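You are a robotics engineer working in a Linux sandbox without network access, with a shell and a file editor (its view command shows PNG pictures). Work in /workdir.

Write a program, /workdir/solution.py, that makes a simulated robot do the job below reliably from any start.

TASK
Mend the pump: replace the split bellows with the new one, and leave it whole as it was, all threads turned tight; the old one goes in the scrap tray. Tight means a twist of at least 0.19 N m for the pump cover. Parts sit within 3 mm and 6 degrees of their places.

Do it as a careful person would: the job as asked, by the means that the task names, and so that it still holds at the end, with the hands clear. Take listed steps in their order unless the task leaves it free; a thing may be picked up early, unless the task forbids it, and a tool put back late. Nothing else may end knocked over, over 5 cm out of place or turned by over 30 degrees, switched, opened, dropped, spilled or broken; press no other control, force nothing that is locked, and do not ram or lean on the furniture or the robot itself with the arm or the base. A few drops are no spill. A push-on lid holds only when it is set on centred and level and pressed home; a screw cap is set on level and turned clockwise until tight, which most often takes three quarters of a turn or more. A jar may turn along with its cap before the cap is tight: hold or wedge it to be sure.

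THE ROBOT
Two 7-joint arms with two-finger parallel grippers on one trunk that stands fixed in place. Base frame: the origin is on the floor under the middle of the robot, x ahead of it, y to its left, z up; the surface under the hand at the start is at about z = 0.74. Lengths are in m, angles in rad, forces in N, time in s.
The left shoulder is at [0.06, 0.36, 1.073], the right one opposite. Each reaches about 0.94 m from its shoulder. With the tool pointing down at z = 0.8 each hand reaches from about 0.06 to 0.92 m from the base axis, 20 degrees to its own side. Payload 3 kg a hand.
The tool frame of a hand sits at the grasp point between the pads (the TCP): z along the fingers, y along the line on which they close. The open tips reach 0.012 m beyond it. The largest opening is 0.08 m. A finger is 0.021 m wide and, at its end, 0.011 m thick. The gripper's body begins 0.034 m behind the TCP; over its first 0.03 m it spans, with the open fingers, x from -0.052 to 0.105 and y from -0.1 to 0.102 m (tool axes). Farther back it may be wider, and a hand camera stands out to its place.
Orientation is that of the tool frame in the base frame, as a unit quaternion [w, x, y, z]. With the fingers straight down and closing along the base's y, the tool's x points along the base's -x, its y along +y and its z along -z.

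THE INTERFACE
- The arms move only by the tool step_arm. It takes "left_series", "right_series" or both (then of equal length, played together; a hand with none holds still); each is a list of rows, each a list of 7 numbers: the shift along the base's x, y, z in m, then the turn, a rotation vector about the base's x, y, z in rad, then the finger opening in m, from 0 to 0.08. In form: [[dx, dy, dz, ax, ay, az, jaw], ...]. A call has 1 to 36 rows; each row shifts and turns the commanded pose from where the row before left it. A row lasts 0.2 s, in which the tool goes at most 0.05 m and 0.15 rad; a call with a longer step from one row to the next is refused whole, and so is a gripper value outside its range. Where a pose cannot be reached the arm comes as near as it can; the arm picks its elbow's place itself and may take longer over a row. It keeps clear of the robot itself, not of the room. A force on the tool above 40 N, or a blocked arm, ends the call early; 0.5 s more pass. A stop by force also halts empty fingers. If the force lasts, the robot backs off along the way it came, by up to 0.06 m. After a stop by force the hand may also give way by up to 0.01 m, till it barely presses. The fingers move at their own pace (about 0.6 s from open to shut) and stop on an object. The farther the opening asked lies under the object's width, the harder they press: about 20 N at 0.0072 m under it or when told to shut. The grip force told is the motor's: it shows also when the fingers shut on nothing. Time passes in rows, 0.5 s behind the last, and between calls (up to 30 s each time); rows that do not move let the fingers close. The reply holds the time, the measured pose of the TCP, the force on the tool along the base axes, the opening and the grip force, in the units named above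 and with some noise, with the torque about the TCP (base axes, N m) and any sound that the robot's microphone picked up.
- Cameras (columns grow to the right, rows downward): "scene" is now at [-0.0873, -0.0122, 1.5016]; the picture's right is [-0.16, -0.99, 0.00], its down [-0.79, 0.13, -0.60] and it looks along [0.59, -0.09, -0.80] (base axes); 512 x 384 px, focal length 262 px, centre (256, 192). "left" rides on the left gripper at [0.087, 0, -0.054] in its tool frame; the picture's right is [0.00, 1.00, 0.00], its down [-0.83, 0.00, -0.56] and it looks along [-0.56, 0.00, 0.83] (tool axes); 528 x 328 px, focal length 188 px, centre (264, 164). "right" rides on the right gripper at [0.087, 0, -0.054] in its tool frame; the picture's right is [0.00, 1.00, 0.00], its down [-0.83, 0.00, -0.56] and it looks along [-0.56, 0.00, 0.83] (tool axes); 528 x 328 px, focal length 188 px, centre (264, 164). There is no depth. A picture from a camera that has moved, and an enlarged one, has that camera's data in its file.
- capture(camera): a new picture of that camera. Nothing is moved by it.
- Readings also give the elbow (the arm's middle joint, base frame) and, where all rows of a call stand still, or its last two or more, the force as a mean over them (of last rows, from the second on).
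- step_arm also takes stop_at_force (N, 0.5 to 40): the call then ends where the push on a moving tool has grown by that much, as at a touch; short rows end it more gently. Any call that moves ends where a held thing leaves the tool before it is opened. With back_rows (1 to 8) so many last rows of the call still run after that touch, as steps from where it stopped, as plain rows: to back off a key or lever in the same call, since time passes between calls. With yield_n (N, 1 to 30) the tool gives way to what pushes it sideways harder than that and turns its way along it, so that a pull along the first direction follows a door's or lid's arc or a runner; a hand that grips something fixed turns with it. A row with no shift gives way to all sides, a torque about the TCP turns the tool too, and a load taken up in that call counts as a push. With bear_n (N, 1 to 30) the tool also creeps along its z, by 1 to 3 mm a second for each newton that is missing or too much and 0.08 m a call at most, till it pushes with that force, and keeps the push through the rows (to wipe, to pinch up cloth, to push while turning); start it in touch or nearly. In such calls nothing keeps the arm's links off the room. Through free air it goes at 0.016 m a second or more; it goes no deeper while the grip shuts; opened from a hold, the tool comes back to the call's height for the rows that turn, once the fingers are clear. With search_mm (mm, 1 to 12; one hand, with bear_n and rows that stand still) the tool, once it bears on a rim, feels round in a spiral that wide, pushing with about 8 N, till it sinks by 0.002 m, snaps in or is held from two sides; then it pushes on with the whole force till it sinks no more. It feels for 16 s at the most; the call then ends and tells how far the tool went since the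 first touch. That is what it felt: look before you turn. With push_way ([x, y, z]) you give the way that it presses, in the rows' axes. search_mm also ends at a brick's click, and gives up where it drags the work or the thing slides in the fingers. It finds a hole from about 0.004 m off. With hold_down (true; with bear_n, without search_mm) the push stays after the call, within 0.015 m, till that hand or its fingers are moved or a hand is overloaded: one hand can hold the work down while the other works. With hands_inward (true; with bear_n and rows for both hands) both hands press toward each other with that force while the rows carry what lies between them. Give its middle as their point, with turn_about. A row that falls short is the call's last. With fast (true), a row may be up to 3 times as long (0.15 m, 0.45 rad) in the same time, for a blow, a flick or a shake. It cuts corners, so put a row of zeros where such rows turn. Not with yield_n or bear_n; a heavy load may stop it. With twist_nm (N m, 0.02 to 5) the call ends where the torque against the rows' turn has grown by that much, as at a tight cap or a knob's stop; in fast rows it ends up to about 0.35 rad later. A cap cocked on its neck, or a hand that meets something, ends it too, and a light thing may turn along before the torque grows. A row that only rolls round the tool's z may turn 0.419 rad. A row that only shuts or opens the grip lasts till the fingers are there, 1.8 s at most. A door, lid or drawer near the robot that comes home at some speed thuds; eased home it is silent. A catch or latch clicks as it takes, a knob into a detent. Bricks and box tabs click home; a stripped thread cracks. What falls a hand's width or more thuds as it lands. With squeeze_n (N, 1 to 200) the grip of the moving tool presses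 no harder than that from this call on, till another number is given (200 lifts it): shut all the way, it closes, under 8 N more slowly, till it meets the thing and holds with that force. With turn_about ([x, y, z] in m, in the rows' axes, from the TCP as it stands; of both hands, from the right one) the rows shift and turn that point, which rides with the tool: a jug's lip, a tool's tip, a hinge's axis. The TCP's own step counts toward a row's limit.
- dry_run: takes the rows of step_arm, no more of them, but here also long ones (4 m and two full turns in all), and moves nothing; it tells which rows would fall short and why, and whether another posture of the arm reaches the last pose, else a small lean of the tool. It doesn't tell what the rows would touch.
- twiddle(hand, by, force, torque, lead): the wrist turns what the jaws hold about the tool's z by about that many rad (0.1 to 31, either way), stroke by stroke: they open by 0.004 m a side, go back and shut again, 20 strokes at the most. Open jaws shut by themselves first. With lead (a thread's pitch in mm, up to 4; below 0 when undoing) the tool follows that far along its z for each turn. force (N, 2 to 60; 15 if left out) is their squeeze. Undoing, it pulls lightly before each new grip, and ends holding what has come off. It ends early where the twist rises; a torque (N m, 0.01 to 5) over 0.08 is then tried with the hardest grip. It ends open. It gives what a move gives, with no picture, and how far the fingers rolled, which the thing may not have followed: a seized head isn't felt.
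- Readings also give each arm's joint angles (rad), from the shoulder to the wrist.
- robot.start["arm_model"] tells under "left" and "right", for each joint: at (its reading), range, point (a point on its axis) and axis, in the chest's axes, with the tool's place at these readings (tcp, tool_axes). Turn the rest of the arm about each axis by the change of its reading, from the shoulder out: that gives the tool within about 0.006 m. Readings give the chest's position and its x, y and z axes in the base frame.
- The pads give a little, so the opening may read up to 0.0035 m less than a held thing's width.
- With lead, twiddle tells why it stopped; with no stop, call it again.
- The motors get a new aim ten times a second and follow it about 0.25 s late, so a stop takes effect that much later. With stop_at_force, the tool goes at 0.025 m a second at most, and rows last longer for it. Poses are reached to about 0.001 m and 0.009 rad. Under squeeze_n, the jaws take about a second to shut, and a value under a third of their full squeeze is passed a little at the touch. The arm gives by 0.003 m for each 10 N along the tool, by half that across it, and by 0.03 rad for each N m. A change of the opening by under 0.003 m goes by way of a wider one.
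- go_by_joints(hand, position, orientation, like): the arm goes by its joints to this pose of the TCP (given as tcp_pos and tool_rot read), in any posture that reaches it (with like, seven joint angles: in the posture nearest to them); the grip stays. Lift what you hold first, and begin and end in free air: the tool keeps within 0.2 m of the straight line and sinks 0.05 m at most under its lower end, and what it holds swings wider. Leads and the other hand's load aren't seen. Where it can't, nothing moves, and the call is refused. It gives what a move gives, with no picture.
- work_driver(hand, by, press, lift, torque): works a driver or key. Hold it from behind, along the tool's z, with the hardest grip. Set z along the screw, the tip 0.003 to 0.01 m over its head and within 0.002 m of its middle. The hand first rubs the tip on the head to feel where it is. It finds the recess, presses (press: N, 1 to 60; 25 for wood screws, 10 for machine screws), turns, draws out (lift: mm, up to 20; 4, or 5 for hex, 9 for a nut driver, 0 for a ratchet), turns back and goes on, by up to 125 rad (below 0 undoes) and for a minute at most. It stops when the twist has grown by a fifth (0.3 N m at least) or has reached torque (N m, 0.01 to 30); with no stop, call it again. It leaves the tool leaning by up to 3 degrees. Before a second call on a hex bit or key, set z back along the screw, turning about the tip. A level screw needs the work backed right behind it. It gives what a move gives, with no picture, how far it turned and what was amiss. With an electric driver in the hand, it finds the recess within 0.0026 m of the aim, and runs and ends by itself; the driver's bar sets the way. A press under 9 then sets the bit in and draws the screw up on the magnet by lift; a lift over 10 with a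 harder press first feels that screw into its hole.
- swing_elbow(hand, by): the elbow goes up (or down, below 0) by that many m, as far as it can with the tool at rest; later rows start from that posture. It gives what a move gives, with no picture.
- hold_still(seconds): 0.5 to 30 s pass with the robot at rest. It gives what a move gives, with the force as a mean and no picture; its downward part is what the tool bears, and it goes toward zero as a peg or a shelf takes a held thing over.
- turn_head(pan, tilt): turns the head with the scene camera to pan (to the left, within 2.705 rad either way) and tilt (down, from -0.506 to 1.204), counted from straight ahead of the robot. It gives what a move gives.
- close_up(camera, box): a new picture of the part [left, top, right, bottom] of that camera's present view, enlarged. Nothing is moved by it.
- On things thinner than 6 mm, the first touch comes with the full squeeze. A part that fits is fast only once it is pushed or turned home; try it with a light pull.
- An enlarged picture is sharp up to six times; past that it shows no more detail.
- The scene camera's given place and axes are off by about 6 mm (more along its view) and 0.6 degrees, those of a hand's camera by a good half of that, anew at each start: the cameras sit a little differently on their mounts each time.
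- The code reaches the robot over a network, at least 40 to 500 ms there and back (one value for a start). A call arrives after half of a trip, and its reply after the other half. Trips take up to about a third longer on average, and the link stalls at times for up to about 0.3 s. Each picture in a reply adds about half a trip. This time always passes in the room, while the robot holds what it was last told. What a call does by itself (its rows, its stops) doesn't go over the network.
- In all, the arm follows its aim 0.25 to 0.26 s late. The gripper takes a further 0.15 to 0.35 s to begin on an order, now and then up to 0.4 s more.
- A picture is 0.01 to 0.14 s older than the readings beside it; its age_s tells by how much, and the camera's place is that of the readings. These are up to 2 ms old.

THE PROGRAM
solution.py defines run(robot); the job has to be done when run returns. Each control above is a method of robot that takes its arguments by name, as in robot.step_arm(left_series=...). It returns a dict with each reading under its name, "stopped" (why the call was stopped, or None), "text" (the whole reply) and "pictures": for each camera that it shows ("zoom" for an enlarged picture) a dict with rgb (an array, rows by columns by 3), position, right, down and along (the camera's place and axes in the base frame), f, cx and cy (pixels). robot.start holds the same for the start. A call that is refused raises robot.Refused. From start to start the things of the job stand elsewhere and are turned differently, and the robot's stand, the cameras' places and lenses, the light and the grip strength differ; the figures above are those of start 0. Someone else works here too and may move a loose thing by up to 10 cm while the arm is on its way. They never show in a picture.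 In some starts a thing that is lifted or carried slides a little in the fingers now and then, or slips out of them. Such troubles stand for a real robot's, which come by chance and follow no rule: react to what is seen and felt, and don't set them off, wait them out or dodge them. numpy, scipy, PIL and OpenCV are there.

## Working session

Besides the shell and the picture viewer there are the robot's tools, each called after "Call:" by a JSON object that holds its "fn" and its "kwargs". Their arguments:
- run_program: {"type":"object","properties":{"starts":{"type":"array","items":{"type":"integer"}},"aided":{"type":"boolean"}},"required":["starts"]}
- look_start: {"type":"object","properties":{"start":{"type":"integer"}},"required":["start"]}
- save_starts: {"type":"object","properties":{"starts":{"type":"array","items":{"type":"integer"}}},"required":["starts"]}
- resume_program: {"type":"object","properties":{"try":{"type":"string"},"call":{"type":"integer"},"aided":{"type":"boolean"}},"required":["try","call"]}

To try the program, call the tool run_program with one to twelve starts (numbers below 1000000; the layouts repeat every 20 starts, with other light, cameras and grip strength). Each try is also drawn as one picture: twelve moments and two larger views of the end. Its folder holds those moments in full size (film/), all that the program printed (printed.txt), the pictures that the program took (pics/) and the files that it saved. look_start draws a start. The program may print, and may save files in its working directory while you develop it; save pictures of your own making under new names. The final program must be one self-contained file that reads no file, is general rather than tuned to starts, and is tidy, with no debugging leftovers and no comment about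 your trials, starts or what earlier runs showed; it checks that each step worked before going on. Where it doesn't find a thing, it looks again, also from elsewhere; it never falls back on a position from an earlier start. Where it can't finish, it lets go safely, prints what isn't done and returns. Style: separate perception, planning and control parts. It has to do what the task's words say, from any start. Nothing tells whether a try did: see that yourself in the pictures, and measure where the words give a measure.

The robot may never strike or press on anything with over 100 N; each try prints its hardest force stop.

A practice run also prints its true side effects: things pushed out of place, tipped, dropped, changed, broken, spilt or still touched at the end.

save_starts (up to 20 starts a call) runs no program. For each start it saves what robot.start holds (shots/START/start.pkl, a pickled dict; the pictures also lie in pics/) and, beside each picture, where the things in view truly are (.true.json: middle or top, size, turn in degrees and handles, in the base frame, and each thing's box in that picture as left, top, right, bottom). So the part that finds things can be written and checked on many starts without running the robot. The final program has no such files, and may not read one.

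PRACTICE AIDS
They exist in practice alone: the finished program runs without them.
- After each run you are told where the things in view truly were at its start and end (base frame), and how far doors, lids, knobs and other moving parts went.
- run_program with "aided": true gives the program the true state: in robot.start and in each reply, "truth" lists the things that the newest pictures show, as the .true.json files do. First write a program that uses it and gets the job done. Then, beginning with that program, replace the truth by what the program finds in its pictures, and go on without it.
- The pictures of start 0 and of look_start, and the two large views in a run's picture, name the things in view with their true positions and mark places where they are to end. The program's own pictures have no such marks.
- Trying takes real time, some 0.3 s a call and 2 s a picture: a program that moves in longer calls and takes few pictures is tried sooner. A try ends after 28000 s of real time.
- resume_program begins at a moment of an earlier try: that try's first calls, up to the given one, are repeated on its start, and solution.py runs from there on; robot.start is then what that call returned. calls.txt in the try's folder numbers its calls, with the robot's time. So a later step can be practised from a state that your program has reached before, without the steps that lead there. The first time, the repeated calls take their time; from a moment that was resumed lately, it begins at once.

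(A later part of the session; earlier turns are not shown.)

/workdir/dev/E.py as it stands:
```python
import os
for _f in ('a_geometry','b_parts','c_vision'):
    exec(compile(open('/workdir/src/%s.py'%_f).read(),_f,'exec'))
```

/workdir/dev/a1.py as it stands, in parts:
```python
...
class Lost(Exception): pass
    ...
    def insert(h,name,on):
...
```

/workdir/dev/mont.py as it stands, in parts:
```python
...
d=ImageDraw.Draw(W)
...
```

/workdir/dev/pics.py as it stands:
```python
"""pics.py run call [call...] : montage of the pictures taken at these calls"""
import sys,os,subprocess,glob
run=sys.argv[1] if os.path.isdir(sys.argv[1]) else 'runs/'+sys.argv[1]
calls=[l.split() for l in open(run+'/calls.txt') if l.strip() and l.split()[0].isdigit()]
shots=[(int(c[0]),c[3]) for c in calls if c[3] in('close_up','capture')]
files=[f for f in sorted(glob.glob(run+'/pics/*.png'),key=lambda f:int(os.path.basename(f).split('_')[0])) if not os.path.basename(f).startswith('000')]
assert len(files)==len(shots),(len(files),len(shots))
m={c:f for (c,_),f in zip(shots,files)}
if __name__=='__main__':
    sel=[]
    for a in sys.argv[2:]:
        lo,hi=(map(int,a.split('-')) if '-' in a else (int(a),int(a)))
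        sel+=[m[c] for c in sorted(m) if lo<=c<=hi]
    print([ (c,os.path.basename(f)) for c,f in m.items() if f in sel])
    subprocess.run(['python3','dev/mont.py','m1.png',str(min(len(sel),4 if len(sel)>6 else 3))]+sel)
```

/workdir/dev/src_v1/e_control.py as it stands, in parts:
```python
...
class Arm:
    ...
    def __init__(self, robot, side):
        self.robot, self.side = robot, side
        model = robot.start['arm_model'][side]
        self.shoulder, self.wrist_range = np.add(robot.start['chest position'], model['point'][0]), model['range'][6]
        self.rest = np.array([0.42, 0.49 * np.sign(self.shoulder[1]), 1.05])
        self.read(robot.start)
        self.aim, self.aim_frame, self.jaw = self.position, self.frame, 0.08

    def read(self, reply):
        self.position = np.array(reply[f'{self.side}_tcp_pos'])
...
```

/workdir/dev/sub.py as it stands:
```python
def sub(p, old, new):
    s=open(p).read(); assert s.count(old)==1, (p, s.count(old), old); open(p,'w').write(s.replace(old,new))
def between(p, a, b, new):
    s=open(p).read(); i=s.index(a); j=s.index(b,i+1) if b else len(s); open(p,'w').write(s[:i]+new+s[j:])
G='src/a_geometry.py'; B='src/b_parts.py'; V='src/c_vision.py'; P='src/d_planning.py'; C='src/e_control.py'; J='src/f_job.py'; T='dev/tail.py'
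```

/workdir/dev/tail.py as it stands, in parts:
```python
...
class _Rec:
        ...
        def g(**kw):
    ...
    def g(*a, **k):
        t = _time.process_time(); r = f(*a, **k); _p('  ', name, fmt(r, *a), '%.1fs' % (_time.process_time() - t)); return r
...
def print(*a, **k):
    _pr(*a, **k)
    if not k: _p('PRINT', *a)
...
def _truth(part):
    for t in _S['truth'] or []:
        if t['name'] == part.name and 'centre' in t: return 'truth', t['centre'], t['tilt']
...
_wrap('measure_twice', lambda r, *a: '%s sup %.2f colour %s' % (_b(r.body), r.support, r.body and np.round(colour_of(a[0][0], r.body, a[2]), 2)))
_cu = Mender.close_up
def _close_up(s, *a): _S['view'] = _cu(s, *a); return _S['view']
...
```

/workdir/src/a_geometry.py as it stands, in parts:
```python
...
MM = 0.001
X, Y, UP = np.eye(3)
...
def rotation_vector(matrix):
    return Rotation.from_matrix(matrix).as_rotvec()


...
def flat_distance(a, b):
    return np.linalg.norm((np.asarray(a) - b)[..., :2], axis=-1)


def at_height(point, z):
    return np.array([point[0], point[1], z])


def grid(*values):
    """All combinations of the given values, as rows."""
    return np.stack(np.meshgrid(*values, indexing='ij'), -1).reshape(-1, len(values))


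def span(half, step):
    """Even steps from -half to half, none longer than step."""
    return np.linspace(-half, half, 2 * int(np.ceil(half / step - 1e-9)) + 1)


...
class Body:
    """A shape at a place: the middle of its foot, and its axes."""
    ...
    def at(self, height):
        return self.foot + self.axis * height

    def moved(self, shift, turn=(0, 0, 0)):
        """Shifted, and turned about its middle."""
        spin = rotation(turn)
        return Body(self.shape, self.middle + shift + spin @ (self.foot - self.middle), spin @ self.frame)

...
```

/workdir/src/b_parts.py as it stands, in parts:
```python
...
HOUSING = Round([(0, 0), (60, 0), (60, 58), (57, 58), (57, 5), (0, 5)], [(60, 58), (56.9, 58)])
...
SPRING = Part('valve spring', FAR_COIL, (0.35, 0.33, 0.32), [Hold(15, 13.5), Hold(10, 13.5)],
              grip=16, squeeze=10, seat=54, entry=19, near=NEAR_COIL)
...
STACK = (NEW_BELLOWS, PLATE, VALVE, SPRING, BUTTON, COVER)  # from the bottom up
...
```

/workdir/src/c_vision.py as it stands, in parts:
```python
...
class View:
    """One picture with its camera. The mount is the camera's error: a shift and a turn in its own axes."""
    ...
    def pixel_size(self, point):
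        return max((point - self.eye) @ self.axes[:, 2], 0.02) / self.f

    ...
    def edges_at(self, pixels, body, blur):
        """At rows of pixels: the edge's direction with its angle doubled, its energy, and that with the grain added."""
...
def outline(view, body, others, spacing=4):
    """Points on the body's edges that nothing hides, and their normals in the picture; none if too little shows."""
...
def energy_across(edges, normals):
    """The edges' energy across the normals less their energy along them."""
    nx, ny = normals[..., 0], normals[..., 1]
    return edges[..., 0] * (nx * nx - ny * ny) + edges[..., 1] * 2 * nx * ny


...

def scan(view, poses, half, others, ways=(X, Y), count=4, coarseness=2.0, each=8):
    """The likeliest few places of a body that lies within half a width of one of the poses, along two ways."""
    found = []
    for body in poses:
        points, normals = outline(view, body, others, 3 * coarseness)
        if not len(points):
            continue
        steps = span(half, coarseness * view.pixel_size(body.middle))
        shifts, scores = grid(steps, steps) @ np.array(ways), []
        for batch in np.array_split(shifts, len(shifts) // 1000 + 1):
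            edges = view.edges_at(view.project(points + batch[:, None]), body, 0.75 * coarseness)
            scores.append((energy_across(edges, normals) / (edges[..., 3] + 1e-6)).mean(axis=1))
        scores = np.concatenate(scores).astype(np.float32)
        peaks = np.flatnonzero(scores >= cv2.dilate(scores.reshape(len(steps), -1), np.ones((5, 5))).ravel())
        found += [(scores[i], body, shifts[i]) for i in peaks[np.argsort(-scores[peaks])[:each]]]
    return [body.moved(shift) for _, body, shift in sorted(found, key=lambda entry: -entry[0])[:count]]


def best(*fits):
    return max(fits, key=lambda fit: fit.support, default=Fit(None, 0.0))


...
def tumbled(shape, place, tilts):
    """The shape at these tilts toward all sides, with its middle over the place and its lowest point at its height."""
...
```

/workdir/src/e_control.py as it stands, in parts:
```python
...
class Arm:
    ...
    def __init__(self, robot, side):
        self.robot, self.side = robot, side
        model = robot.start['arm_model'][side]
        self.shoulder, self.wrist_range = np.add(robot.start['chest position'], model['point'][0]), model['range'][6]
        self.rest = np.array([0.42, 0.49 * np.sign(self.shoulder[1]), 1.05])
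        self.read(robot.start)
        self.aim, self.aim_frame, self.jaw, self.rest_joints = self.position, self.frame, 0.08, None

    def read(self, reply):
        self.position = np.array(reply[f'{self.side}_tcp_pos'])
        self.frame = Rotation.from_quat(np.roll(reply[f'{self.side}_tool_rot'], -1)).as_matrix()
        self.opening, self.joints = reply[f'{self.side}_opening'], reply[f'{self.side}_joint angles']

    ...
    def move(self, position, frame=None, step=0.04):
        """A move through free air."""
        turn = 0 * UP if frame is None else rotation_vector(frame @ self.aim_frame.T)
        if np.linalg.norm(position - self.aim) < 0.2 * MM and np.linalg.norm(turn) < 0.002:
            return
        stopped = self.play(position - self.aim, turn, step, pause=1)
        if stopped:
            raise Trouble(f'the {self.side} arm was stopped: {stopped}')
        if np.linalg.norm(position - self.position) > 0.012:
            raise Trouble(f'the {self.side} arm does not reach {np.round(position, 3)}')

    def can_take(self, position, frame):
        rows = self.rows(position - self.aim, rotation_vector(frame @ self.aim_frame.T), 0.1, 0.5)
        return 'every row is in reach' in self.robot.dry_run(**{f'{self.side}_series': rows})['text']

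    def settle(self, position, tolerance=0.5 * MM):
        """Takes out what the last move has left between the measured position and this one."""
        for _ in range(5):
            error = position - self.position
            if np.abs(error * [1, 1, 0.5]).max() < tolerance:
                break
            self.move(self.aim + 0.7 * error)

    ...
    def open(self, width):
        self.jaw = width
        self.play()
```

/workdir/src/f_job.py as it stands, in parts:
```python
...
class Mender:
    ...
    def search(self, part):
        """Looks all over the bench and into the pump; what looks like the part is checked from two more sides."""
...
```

View /workdir/m1.png

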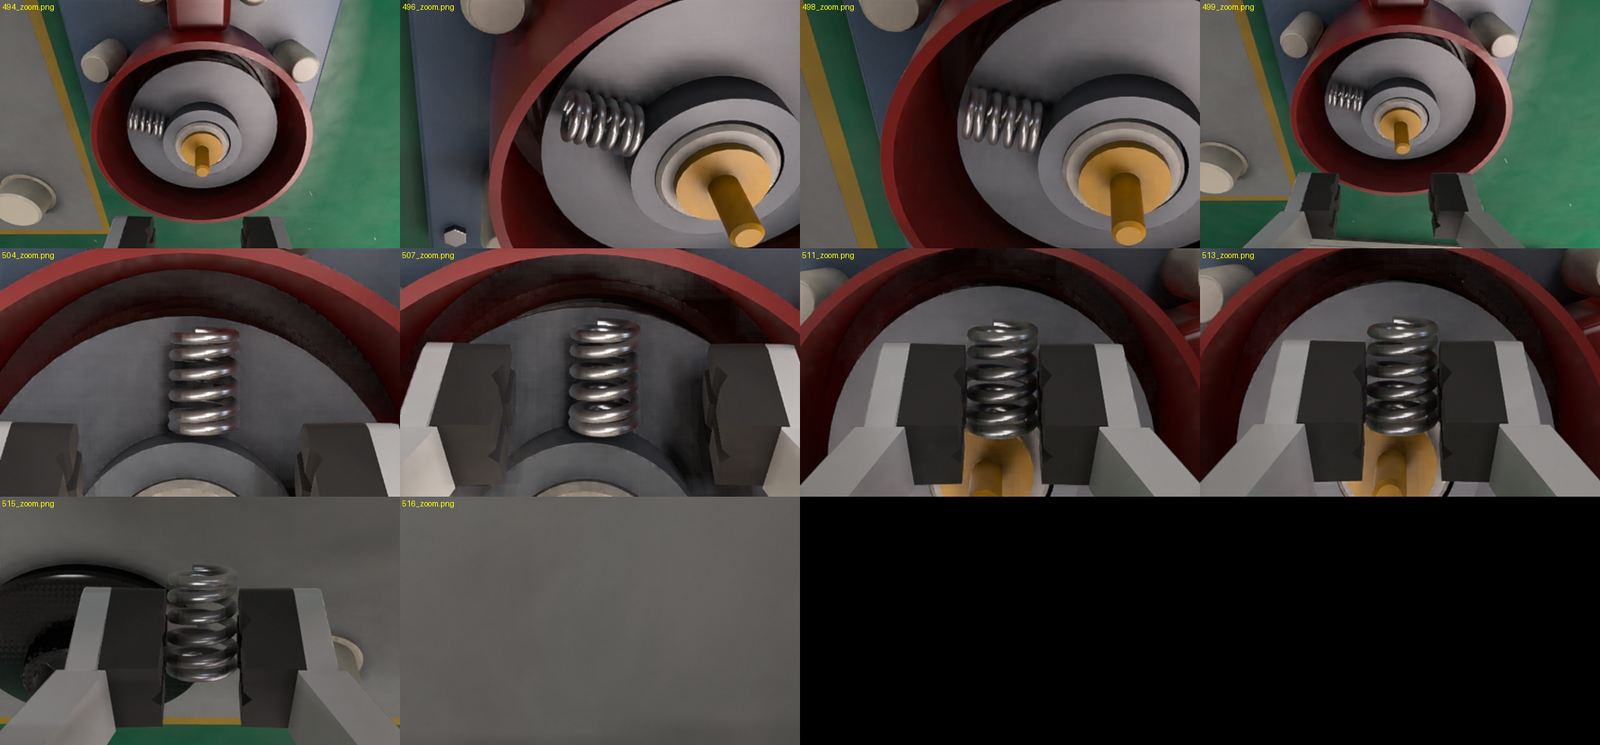

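```bash
cd /workdir && python3 - <<'E'
import sys; sys.path.insert(0,'dev')
from sub import *
between(V,'def scan(','def best(','''def likeness(view, body, points, normals, shifts, blur):
    """For each shift of the points: how well they lie on edges that run across their normals, from -1 to 1."""
    local, moves = np.float32((points - view.eye) @ view.axes), np.float32(shifts @ view.axes)
    scores = []
    for batch in np.array_split(moves, len(moves) // 2000 + 1):
        x, y, z = (local[:, i] + batch[:, i, None] for i in range(3))
        scale = np.float32(view.f) / np.maximum(z, MM)
        edges = view.edges_at(cv2.merge([x * scale + float(view.centre[0]), y * scale + float(view.centre[1])]), body, blur)
        scores.append((energy_across(edges, np.float32(normals)) / (edges[..., 3] + 1e-6)).mean(axis=1))
    return np.concatenate(scores)


def scan(view, poses, half, others, ways=(X, Y), count=4, coarseness=2.0, each=8):
    """The likeliest few places of a body that lies within half a width of one of the poses, along two ways."""
    found = []
    for body in poses:
        points, normals = outline(view, body, others, 3 * coarseness)
        if not len(points):
            continue
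        steps = span(half, coarseness * view.pixel_size(body.middle))
        shifts, blur, few = grid(steps, steps) @ np.array(ways), 0.75 * coarseness, slice(0, None, len(points) // 20 + 1)
        rough = likeness(view, body, points[few], normals[few], shifts, blur)
        likely, scores = np.argsort(-rough)[:300 + len(shifts) // 25], np.full(len(shifts), -1, np.float32)
        scores[likely] = likeness(view, body, points, normals, shifts[likely], blur)
        peaks = likely[(scores >= cv2.dilate(scores.reshape(len(steps), -1), np.ones((5, 5))).ravel())[likely]]
        found += [(scores[i], body, shifts[i]) for i in peaks[np.argsort(-scores[peaks])[:each]]]
    return [body.moved(shift) for _, body, shift in sorted(found, key=lambda entry: -entry[0])[:count]]


''')
between(C,'    def can_take(','    def settle(','''    def can_take(self, position, frame):
        """Whether the arm can come down to this pose, and has some lean to spare there."""
        for missed, missed_frame in self.misses:
            if flat_distance(position, missed) < 0.1 and np.linalg.norm(rotation_vector(frame @ missed_frame.T)) < 0.4:
                return False
        above = at_height(position, self.aim[2])
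        rows = self.rows(above - self.aim, rotation_vector(frame @ self.aim_frame.T), 0.05, 0.2)
        rows += self.rows(position - above, 0 * UP, 0.05, 1) + self.rows(0 * UP, 0.25 * np.cross(frame[:, 2], UP), 1, 1)
        return 'every row is in reach' in self.robot.dry_run(**{f'{self.side}_series': rows[:36]})['text']

''')
sub(C,'''        if np.linalg.norm(position - self.position) > 0.012:
''','''        if np.linalg.norm(position - self.position) > 0.012:
            self.misses.append((position, self.frame))
''')
sub(C,'''        self.aim, self.aim_frame, self.jaw, self.rest_joints = self.position, self.frame, 0.08, None
''','''        self.aim, self.aim_frame, self.jaw = self.position, self.frame, 0.08
        self.rest_joints, self.misses = None, []
''')
sub(T,"_cu = Mender.close_up","""_sg = sightings
def sightings(part, view, poses, half, others):
    _pk.dump((part.name, view.rgb, view.f, view.centre, view.eye, view.axes, [(b.shape.opening, b.foot, b.frame) for b in view.foreground], [(p.name, b.foot, b.frame) for p, b in _S['m'].bench.parts.items()], _S['m'].bench.housing.foot, [(p.foot, p.frame) for p in poses], _truth(part)), open('sight_%d.pkl' % _S['n'], 'wb'))
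    return _sg(part, view, poses, half, others)
_cu = Mender.close_up""")
E
cat > dev/t_sight.py <<'E'
import sys,json,time,cProfile,pstats; sys.path.insert(0,'dev')
from E import *
from PIL import Image
import glob,re
sys.argv=['x','022_start3']; g={'__name__':'x'}; exec(open('dev/pics.py').read(),g)
m=np.array(re.search(r'mount \[(.*?)\]',open('runs/022_start3/log.txt').read()).group(1).split(),float)*1e-3
def load(f,mount,offset=np.zeros(3)):
    j=json.load(open(f[:-4]+'.json')); j={k:np.array(v) if isinstance(v,list) else v for k,v in j.items()}
    j['rgb']=np.array(Image.open(f).convert('RGB')); return View(j,offset,mount)
v=load(g['m'][445],m); H=Body(HOUSING,[0.629,-0.069,0.75]); print(v.rgb.shape,v.pixel_size(H.middle))
others=[H]+[Body(p.shape,H.at(p.seat)) for p in STACK[:3]]
tilts=span(np.pi/2,0.22)+np.pi/2
poses=tumbled(SPRING.shape,at_height(H.foot,0.788),tilts[tilts<1.6])
p=cProfile.Profile(); p.enable(); r=sightings(SPRING,v,poses,0.065,others); p.disable()
print(len(poses),[(np.round(b.middle,3),round(np.degrees(b.tilt))) for b in r])
pstats.Stats(p).sort_stats('tottime').print_stats(7)
E
python3 dev/t_sight.py | cut -c1-200 | grep -v '^$'
```

```text
(328, 528, 3) 0.0004939228389769839
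163 [(array([ 0.619, -0.098,  0.798]), 96), (array([ 0.619, -0.1  ,  0.796]), 89), (array([ 0.619, -0.1  ,  0.796]), 89), (array([ 0.614, -0.101,  0.795]), 102), (array([ 0.613, -0.1  ,  0.794]), 101)
         289337 function calls in 9.860 seconds
   Ordered by: internal time
   List reduced from 204 to 7 due to restriction <7>
   ncalls  tottime  percall  cumtime  percall filename:lineno(function)
     3464    2.690    0.001    2.690    0.001 {remap}
     3464    1.198    0.000    1.198    0.000 c_vision:87(energy_across)
      326    1.126    0.003    7.474    0.023 c_vision:149(likeness)
    13576    1.118    0.000    1.118    0.000 c_vision:154(<genexpr>)
     7836    0.540    0.000    0.540    0.000 {method 'reduce' of 'numpy.ufunc' objects}
      623    0.396    0.001    0.840    0.001 a_geometry:252(contains)
      244    0.380    0.002    1.388    0.006 c_vision:41(shows)
```

```bash
cd /workdir && ls && ls dev && wc -l src/*.py && cat dev/build.sh dev/buildx.sh && cat src/a_geometry.py src/b_parts.py
```

```text
__pycache__
all_scene.png
dev
m1.png
m2.png
pics
r_button.png
r_cover.png
r_housing.png
r_new.png
r_plate.png
r_spring.png
r_valve.png
runs
shots
solution.py
src
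start0
E.py
a1.py
build.sh
buildx.sh
common.py
data.py
drift.py
drop.cfg
e1.py
e2.py
e3.py
e4.py
e5.py
e6.py
e7.py
e8.py
e9.py
eng.py
good_v1.py
lg.py
lib.py
mont.py
mounts.pkl
odd.py
ortho.py
pics.py
shapes.py
src_v1
sub.py
t1.py
t_cal.py
t_cal2.py
t_loc.py
t_peg.py
t_ring.py
t_scene.py
t_sight.py
t_spring.py
t_spring2.py
t_spring3.py
t_spring4.py
t_spring5.py
tail.py
x_drop.py
x_pitch.py
  267 src/a_geometry.py
   67 src/b_parts.py
  345 src/c_vision.py
  224 src/d_planning.py
  129 src/e_control.py
  463 src/f_job.py
 1495 total
#!/bin/bash
cd /workdir
cat src/a_geometry.py src/b_parts.py src/c_vision.py src/d_planning.py src/e_control.py src/f_job.py > solution.py
if [ "$1" != "final" ]; then cat dev/tail.py >> solution.py; fi
python3 -m py_compile solution.py && wc -l solution.py
#!/bin/bash
cd /workdir; dev/build.sh >/dev/null && cat dev/$1.py >> solution.py && python3 -m py_compile solution.py && wc -l solution.py
"""Mends the pump: takes it apart, scraps the split bellows, builds it up on the new one and screws the cover tight.

The file has five parts: geometry and the things' models, perception, planning, control, and the job itself.
Lengths are in m and angles in rad, in the base frame, unless something else is said.
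"""
import heapq
from collections import namedtuple
from contextlib import suppress
from functools import lru_cache, partial

import cv2
import numpy as np
from scipy.optimize import least_squares
from scipy.spatial.transform import Rotation


class Trouble(Exception):
    """A step did not go as planned, and is to be tried again."""


class Stuck(Exception):
    """There is no way on."""


# ======================================================================================================================
# Geometry and models
# ======================================================================================================================

MM = 0.001
X, Y, UP = np.eye(3)
DOWN = np.diag([-1.0, 1.0, -1.0])  # the tool frame with the fingers straight down, closing along y


def unit(vector):
    return vector / (np.linalg.norm(vector, axis=-1, keepdims=True) + 1e-12)


def rotation(vector):
    return Rotation.from_rotvec(vector).as_matrix()


def rotation_vector(matrix):
    return Rotation.from_matrix(matrix).as_rotvec()


def angle_between(a, b):
    return np.arctan2(np.linalg.norm(np.cross(a, b)), a @ b)


def turning(a, b):
    """The shortest rotation that takes direction a to direction b."""
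    axis = np.cross(a, b)
    if np.linalg.norm(axis) < 1e-9:
        axis = np.cross(a, X if abs(a[0]) < 0.9 else Y)
    return rotation(unit(axis) * angle_between(a, b))


def heading(frame):
    """The turn of the tool about the vertical, counted from DOWN."""
    return np.arctan2(-frame[0, 1], frame[1, 1])


def flat_distance(a, b):
    return np.linalg.norm((np.asarray(a) - b)[..., :2], axis=-1)


def at_height(point, z):
    return np.array([point[0], point[1], z])


def grid(*values):
    """All combinations of the given values, as rows."""
    return np.stack(np.meshgrid(*values, indexing='ij'), -1).reshape(-1, len(values))


def span(half, step):
    """Even steps from -half to half, none longer than step."""
    return np.linspace(-half, half, 2 * int(np.ceil(half / step - 1e-9)) + 1)


def depth(shape, tilt):
    """How far the lowest point of a tilted shape lies under the middle of its foot."""
    return (shape.profile @ np.array([np.sin(tilt), -np.cos(tilt)])).max(axis=0)


class Round:
    """A solid of revolution about z: its profile and its visible rings, as (radius, height) in mm."""
    CELL = 0.25 * MM
    gleam, spins = 0.0, [0.0]

    def __init__(self, profile, rings=()):
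        self.profile, self.rings = np.array(profile) * MM, np.array(rings) * MM
        self.radius, self.height = self.profile.max(axis=0)
        cells = np.zeros((int(self.height / self.CELL) + 9, int(self.radius / self.CELL) + 9), np.uint8)
        cv2.fillPoly(cells, [np.round(self.profile / self.CELL + [0, 4]).astype(np.int32)], 1)
        self.solid = cv2.erode(cells, np.ones((3, 3), np.uint8)) > 0
        rows, columns = np.nonzero(self.solid)
        weight_height, tilts = np.average(rows - 4, weights=columns) * self.CELL, np.radians(np.arange(181))
        energy = depth(self, tilts) + weight_height * np.cos(tilts)
        downhill = np.array([min(i, max(i - 1, 0), min(i + 1, 180), key=energy.__getitem__) for i in range(181)])
        for _ in range(8):
            downhill = downhill[downhill]
        self.rests = tilts[downhill]

    def settled(self, tilt):
        """The tilt at which it comes to rest on a flat bench when it is let go at this one."""
        return self.rests[np.minimum(np.degrees(tilt).astype(int), 180)]

    def distance(self, points):
        corners = np.column_stack([np.hypot(points[:, 0], points[:, 1]), points[:, 2]])[:, None] - self.profile
        sides = np.roll(self.profile, -1, axis=0) - self.profile
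        along = np.clip((corners * sides).sum(axis=2) / (sides * sides).sum(axis=1), 0, 1)
        return np.linalg.norm(corners - along[..., None] * sides, axis=2).min(axis=1) * ~Round.contains(self, points)

    def contains(self, points):
        row = np.round(points[..., 2] / self.CELL).astype(int) + 4
        column = np.round(np.hypot(points[..., 0], points[..., 1]) / self.CELL).astype(int)
        return self.solid[np.clip(row, 0, len(self.solid) - 1), np.minimum(column, self.solid.shape[1] - 1)]

    def edges(self, eye, spacing):
        """Points and tangents along the rings, and along the sides as the eye sees them."""
        points, tangents = [], []
        for r, z in self.rings:
            angle = np.linspace(0, 2 * np.pi, max(20, int(2 * np.pi * r / spacing)), endpoint=False)
            outward = np.column_stack([np.cos(angle), np.sin(angle), 0 * angle])
            points.append(r * outward + z * UP)
            tangents.append(np.cross(UP, outward))
        bearing, distance = np.arctan2(eye[1], eye[0]), np.hypot(eye[0], eye[1])
        for (r0, z0), (r1, z1) in zip(self.profile, self.profile[1:]):
            if z1 - z0 < 5 * MM or r0 != r1 or not 0 < r0 < distance:
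                continue
            heights = np.linspace(z0 + MM, z1 - MM, max(2, int(0.6 * (z1 - z0) / spacing)))[:, None]
            for angle in bearing + np.arccos(r0 / distance) * np.array([-1, 1]):
                points.append(r0 * (np.cos(angle) * X + np.sin(angle) * Y) + heights * UP)
                tangents.append(np.tile(UP, (len(heights), 1)))
        return np.vstack(points), np.vstack(tangents)


class Coil(Round):
    """A right-handed coil of bright wire about z, in mm. From afar it shows by the gleam along its wire."""
    spins = np.arange(6) * np.pi / 3

    def __init__(self, radius, wire, turns, heights, afar):
        outer, height = radius + wire, heights[-1] + wire
        super().__init__([(0, 0), (outer, 0), (outer, height), (0, height)])
        self.core, self.wire, self.turns, self.heights = radius * MM, wire * MM, turns, np.array(heights) * MM
        self.gleam = 0.3 * self.wire if afar else 0.0

    def line(self, turns):
        angle = 2 * np.pi * turns
        return np.stack([self.core * np.cos(angle), self.core * np.sin(angle),
                         np.interp(turns, self.turns, self.heights)], -1)

    def contains(self, points):
        turns = np.arctan2(points[..., 1:2], points[..., 0:1]) / (2 * np.pi) % 1 + np.arange(self.turns[-1])
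        up = np.abs(points[..., 2:] - np.interp(turns, self.turns, self.heights)).min(axis=-1)
        return np.hypot(np.hypot(points[..., 0], points[..., 1]) - self.core, up) < 0.9 * self.wire

    def edges(self, eye, spacing):
        turns = np.arange(0, self.turns[-1] - 0.01, min(spacing / (2 * np.pi * self.core), 0.08))
        points = self.line(turns)
        tangents, sight = unit(self.line(turns + 0.01) - points), unit(eye - points)
        if self.gleam:
            return points + unit(sight + UP) * self.wire, tangents
        aside = unit(np.cross(tangents, sight)) * self.wire
        return np.vstack([points + aside, points - aside]), np.vstack([tangents, tangents])


class Oblong:
    """A rectangle with a border and round corners, in mm: a tray with its wall and floor, a slab or a flat mat."""
    gleam = 0.0

    def __init__(self, length, width, border, corner, spins, height=0, floor=0):
        self.outer = np.array([length, width]) * MM / 2
        self.inner, self.corner, self.spins = self.outer - border * MM, corner * MM, spins
        self.radius, self.height, self.floor = np.linalg.norm(self.outer), height * MM, floor * MM
        self.profile = np.array([[self.radius, 0], [self.radius, self.height]])

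    def distance(self, points):
        flat, z = np.abs(points[..., :2]), points[..., 2]
        outside, inside = (flat - self.outer).max(axis=-1), (self.inner - flat).min(axis=-1)
        return np.maximum.reduce([outside, -z, z - self.height, np.minimum(inside, z - self.floor)])

    def contains(self, points):
        return self.distance(points) < -0.3 * MM

    def edges(self, eye, spacing):
        points, tangents = [], []
        for half, heights in ((self.outer, {0, self.height}), (self.inner, {self.floor, self.height})):
            for z in heights:
                for along, size, across in ((X, half[0], Y * half[1]), (Y, half[1], X * half[0])):
                    steps = span(size - self.corner, 2 * spacing)[:, None] * along + z * UP
                    points += [steps + across, steps - across]
                    tangents.append(np.tile(along, (2 * len(steps), 1)))
        return np.vstack(points), np.vstack(tangents)


class Fingers:
    """The room that the two fingers fill, in the tool frame."""
    radius, height, profile = 0.1, 0.0, np.zeros((1, 2))

    def __init__(self, opening):
        self.opening = opening

    def contains(self, points):
        x, y, z = np.abs(points[..., 0]), np.abs(points[..., 1]) - self.opening / 2, points[..., 2]
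        return (x < 11 * MM) & (y > 0) & (y < 14 * MM - 0.3 * z) & (z < 12.5 * MM)


class Body:
    """A shape at a place: the middle of its foot, and its axes."""

    def __init__(self, shape, foot, frame=np.eye(3)):
        self.shape, self.foot, self.frame = shape, np.array(foot, float), frame
        self.axis = frame[:, 2]
        self.middle, self.top = self.at(shape.height / 2), self.at(shape.height)
        self.tilt = angle_between(self.axis, UP)
        self.lowest = self.foot[2] - depth(shape, self.tilt)
        self.highest = self.foot[2] + depth(shape, np.pi - self.tilt)

    def at(self, height):
        return self.foot + self.axis * height

    def moved(self, shift, turn=(0, 0, 0)):
        """Shifted, and turned about its middle."""
        spin = rotation(turn)
        return Body(self.shape, self.middle + shift + spin @ (self.foot - self.middle), spin @ self.frame)

    def spun(self):
        """The turns about its own axis that look different."""
        return [self.moved(0, self.axis * angle) for angle in self.shape.spins]

    def flipped(self):
        return self.moved(0, self.frame[:, 0] * np.pi)

    def resting(self, z):
        """Raised or lowered until its lowest point is at this height."""
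        return self.moved(UP * (z - self.lowest))

    def settled(self):
        """As it comes to rest when it is let go on a flat bench."""
        turn = unit(np.cross(UP, self.axis)) * (self.shape.settled(self.tilt) - self.tilt)
        return self.moved(0, turn).resting(self.lowest)

    def carried(self, position, frame):
        """In the base frame, if it is given in a frame with this position and these axes."""
        return Body(self.shape, position + frame @ self.foot, frame @ self.frame)

    def relative(self, position, frame):
        return self.carried(-frame.T @ position, frame.T)

    def contains(self, points):
        local = (points - self.foot) @ self.frame
        inside = np.einsum('...i,...i', local, local) < self.shape.radius ** 2 + self.shape.height ** 2
        inside[inside] = self.shape.contains(local[inside])
        return inside

    def distance(self, points):
        return self.shape.distance((points - self.foot) @ self.frame)

    def filling(self):
        """Points spread through the body."""
        across, along = np.linspace(-1, 1, 14) * self.shape.radius, np.linspace(0.05, 0.95, 10) * self.shape.height
        points = self.foot + grid(across, across, along) @ self.frame.T
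        return points[self.contains(points)]


class Hold:
    """Where the pads can take a part, in mm: across its axis at a height, or along its axis so far out from it."""

    def __init__(self, height, width, out=0, play=22):
        self.contact, self.width, self.opening = np.array([out, 0, height]) * MM, width * MM, (width + play) * MM
        self.axes = rotation(X * np.pi / 2) if out else np.eye(3)


class Part:
    """A part of the pump and how it is handled; lengths are given in mm.

    colour: its shares of red, green and blue. holds: the usual one first. grip: the usual height of the TCP over its
    foot. squeeze: in N. seat: the height of its foot over the housing's, in place. entry: how far over its seat it
    meets the part that guides it. near: its shape as the hand sees it from close by.
    """

    def __init__(self, name, shape, colour, holds, grip, squeeze, seat, entry, near=None):
        self.name, self.shape, self.near = name, shape, near or shape
        self.colour, self.holds, self.squeeze = np.array(colour), holds, squeeze
        self.grip, self.seat, self.entry = grip * MM, seat * MM, entry * MM


CLOSED_PUMP = Round([(0, 0), (60, 0), (60, 61.2), (28.5, 63.5), (28.5, 77.5), (22, 77.5), (22, 78.5), (20, 80.5),
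                     (0, 80.5)], [(59.7, 57.7), (59.9, 61.2), (22, 78.5), (20, 80.5)])
HOUSING = Round([(0, 0), (60, 0), (60, 58), (57, 58), (57, 5), (0, 5)], [(60, 58), (56.9, 58)])
BELLOWS = Round([(0, 0), (42, 0), (44, 2), (36, 6.5), (44, 11), (36, 15), (44, 19.5), (36, 24), (44, 28), (42, 30),
                 (16, 30), (16, 44.7), (14.7, 46), (9.4, 46), (8, 44.7), (8, 34), (0, 34)],
                [(44, 2), (44, 11), (44, 19.5), (44, 28), (42, 30), (16, 30), (16, 44.7), (9.4, 46), (8, 44.7)])
FAR_COIL, NEAR_COIL = (Coil(5.9, 1.02, [0, 1, 5, 6], [1, 2.5, 17.5, 19], afar) for afar in (True, False))
TRAY = Oblong(140, 130, 3, 12, np.arange(18) * np.pi / 18, height=30, floor=4)
MAT = Oblong(315, 280, 7, 7, span(0.4, 0.1))
STAND = Oblong(184, 170, 1, 1, [0.0], height=10, floor=10)  # the slab on which the pump stands between pegs
PEG = Round([(0, 0), (9, 0), (9, 36), (0, 36)])
SPOUT = Oblong(36, 32, 1, 1, [0.0], height=38, floor=38)
FIXTURES = [Body(STAND, [-0.008, 0, -STAND.height]), Body(SPOUT, [-0.076, 0, 0])]  # from the housing's foot
FIXTURES += [Body(PEG, [x, side * y, 0]) for x, y in ((0.042, 0.058), (-0.042, 0.058), (-0.08, 0.026))
             for side in (1, -1)]

OLD_BELLOWS, NEW_BELLOWS = (
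    Part(name, BELLOWS, colour, [Hold(39, 31), Hold(15, 29, out=35)], grip=45, squeeze=15, seat=5, entry=12)
    for name, colour in (('split bellows', (0.46, 0.34, 0.2)), ('new bellows', (0.37, 0.33, 0.3))))
PLATE = Part('pressure plate',
             Round([(16.7, 0), (44, 0), (46, 3), (23, 3), (23, 14), (16.7, 14)],
                   [(46, 3), (23, 3), (23, 14), (16.7, 14)]),
             (0.33, 0.33, 0.34), [Hold(9, 45.5, play=14), Hold(1.5, 3, out=37, play=14)],
             grip=17, squeeze=15, seat=35, entry=17)
VALVE = Part('vent valve',
             Round([(0, 0), (6, 0), (7.5, 1.5), (7.5, 8), (12, 8), (12, 11), (4, 11), (4, 28), (3, 29), (0, 29)],
                   [(12, 8), (12, 11), (4, 11), (4, 28), (3, 29)]),
             (0.57, 0.35, 0.08), [Hold(23, 7.5), Hold(9.5, 23.5)], grip=26, squeeze=12, seat=43, entry=10)
SPRING = Part('valve spring', FAR_COIL, (0.35, 0.33, 0.32), [Hold(15, 13.5), Hold(10, 13.5)],
              grip=16, squeeze=10, seat=54, entry=19, near=NEAR_COIL)
BUTTON = Part('pump button',
              Round([(0, 18), (8, 18), (8, 0), (26, 0), (26, 2.5), (22, 2.5), (22, 22.5), (20, 24.5), (0, 24.5)],
                    [(26, 0), (26, 2.5), (22, 2.5), (22, 22.5), (20, 24.5)]),
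              (0.39, 0.33, 0.28), [Hold(15, 43.5), Hold(1.2, 51.5)], grip=18, squeeze=15, seat=56, entry=19)
COVER = Part('pump cover',
             Round([(23, 9), (53, 8), (53, 0), (55.5, 0), (55.5, 7), (60, 7), (60, 10), (28.5, 13), (28.5, 25.5),
                    (27.5, 26.5), (23, 26.5)], [(59.7, 6.6), (59.9, 10.1), (23.1, 26.5), (28.5, 25.5)]),
             (0.36, 0.32, 0.32), [Hold(21, 57)], grip=28, squeeze=25, seat=56, entry=17)

STACK = (NEW_BELLOWS, PLATE, VALVE, SPRING, BUTTON, COVER)  # from the bottom up
GUIDES = {PLATE: NEW_BELLOWS, VALVE: NEW_BELLOWS, SPRING: VALVE, BUTTON: SPRING, COVER: BUTTON}  # what each slides on
PITCH, THREAD = 4 * MM, 5 * MM  # the cover's lead for each turn, and its way from loose to tight
BENCH_HEIGHT = 0.74  # roughly; it is measured on the pump
```

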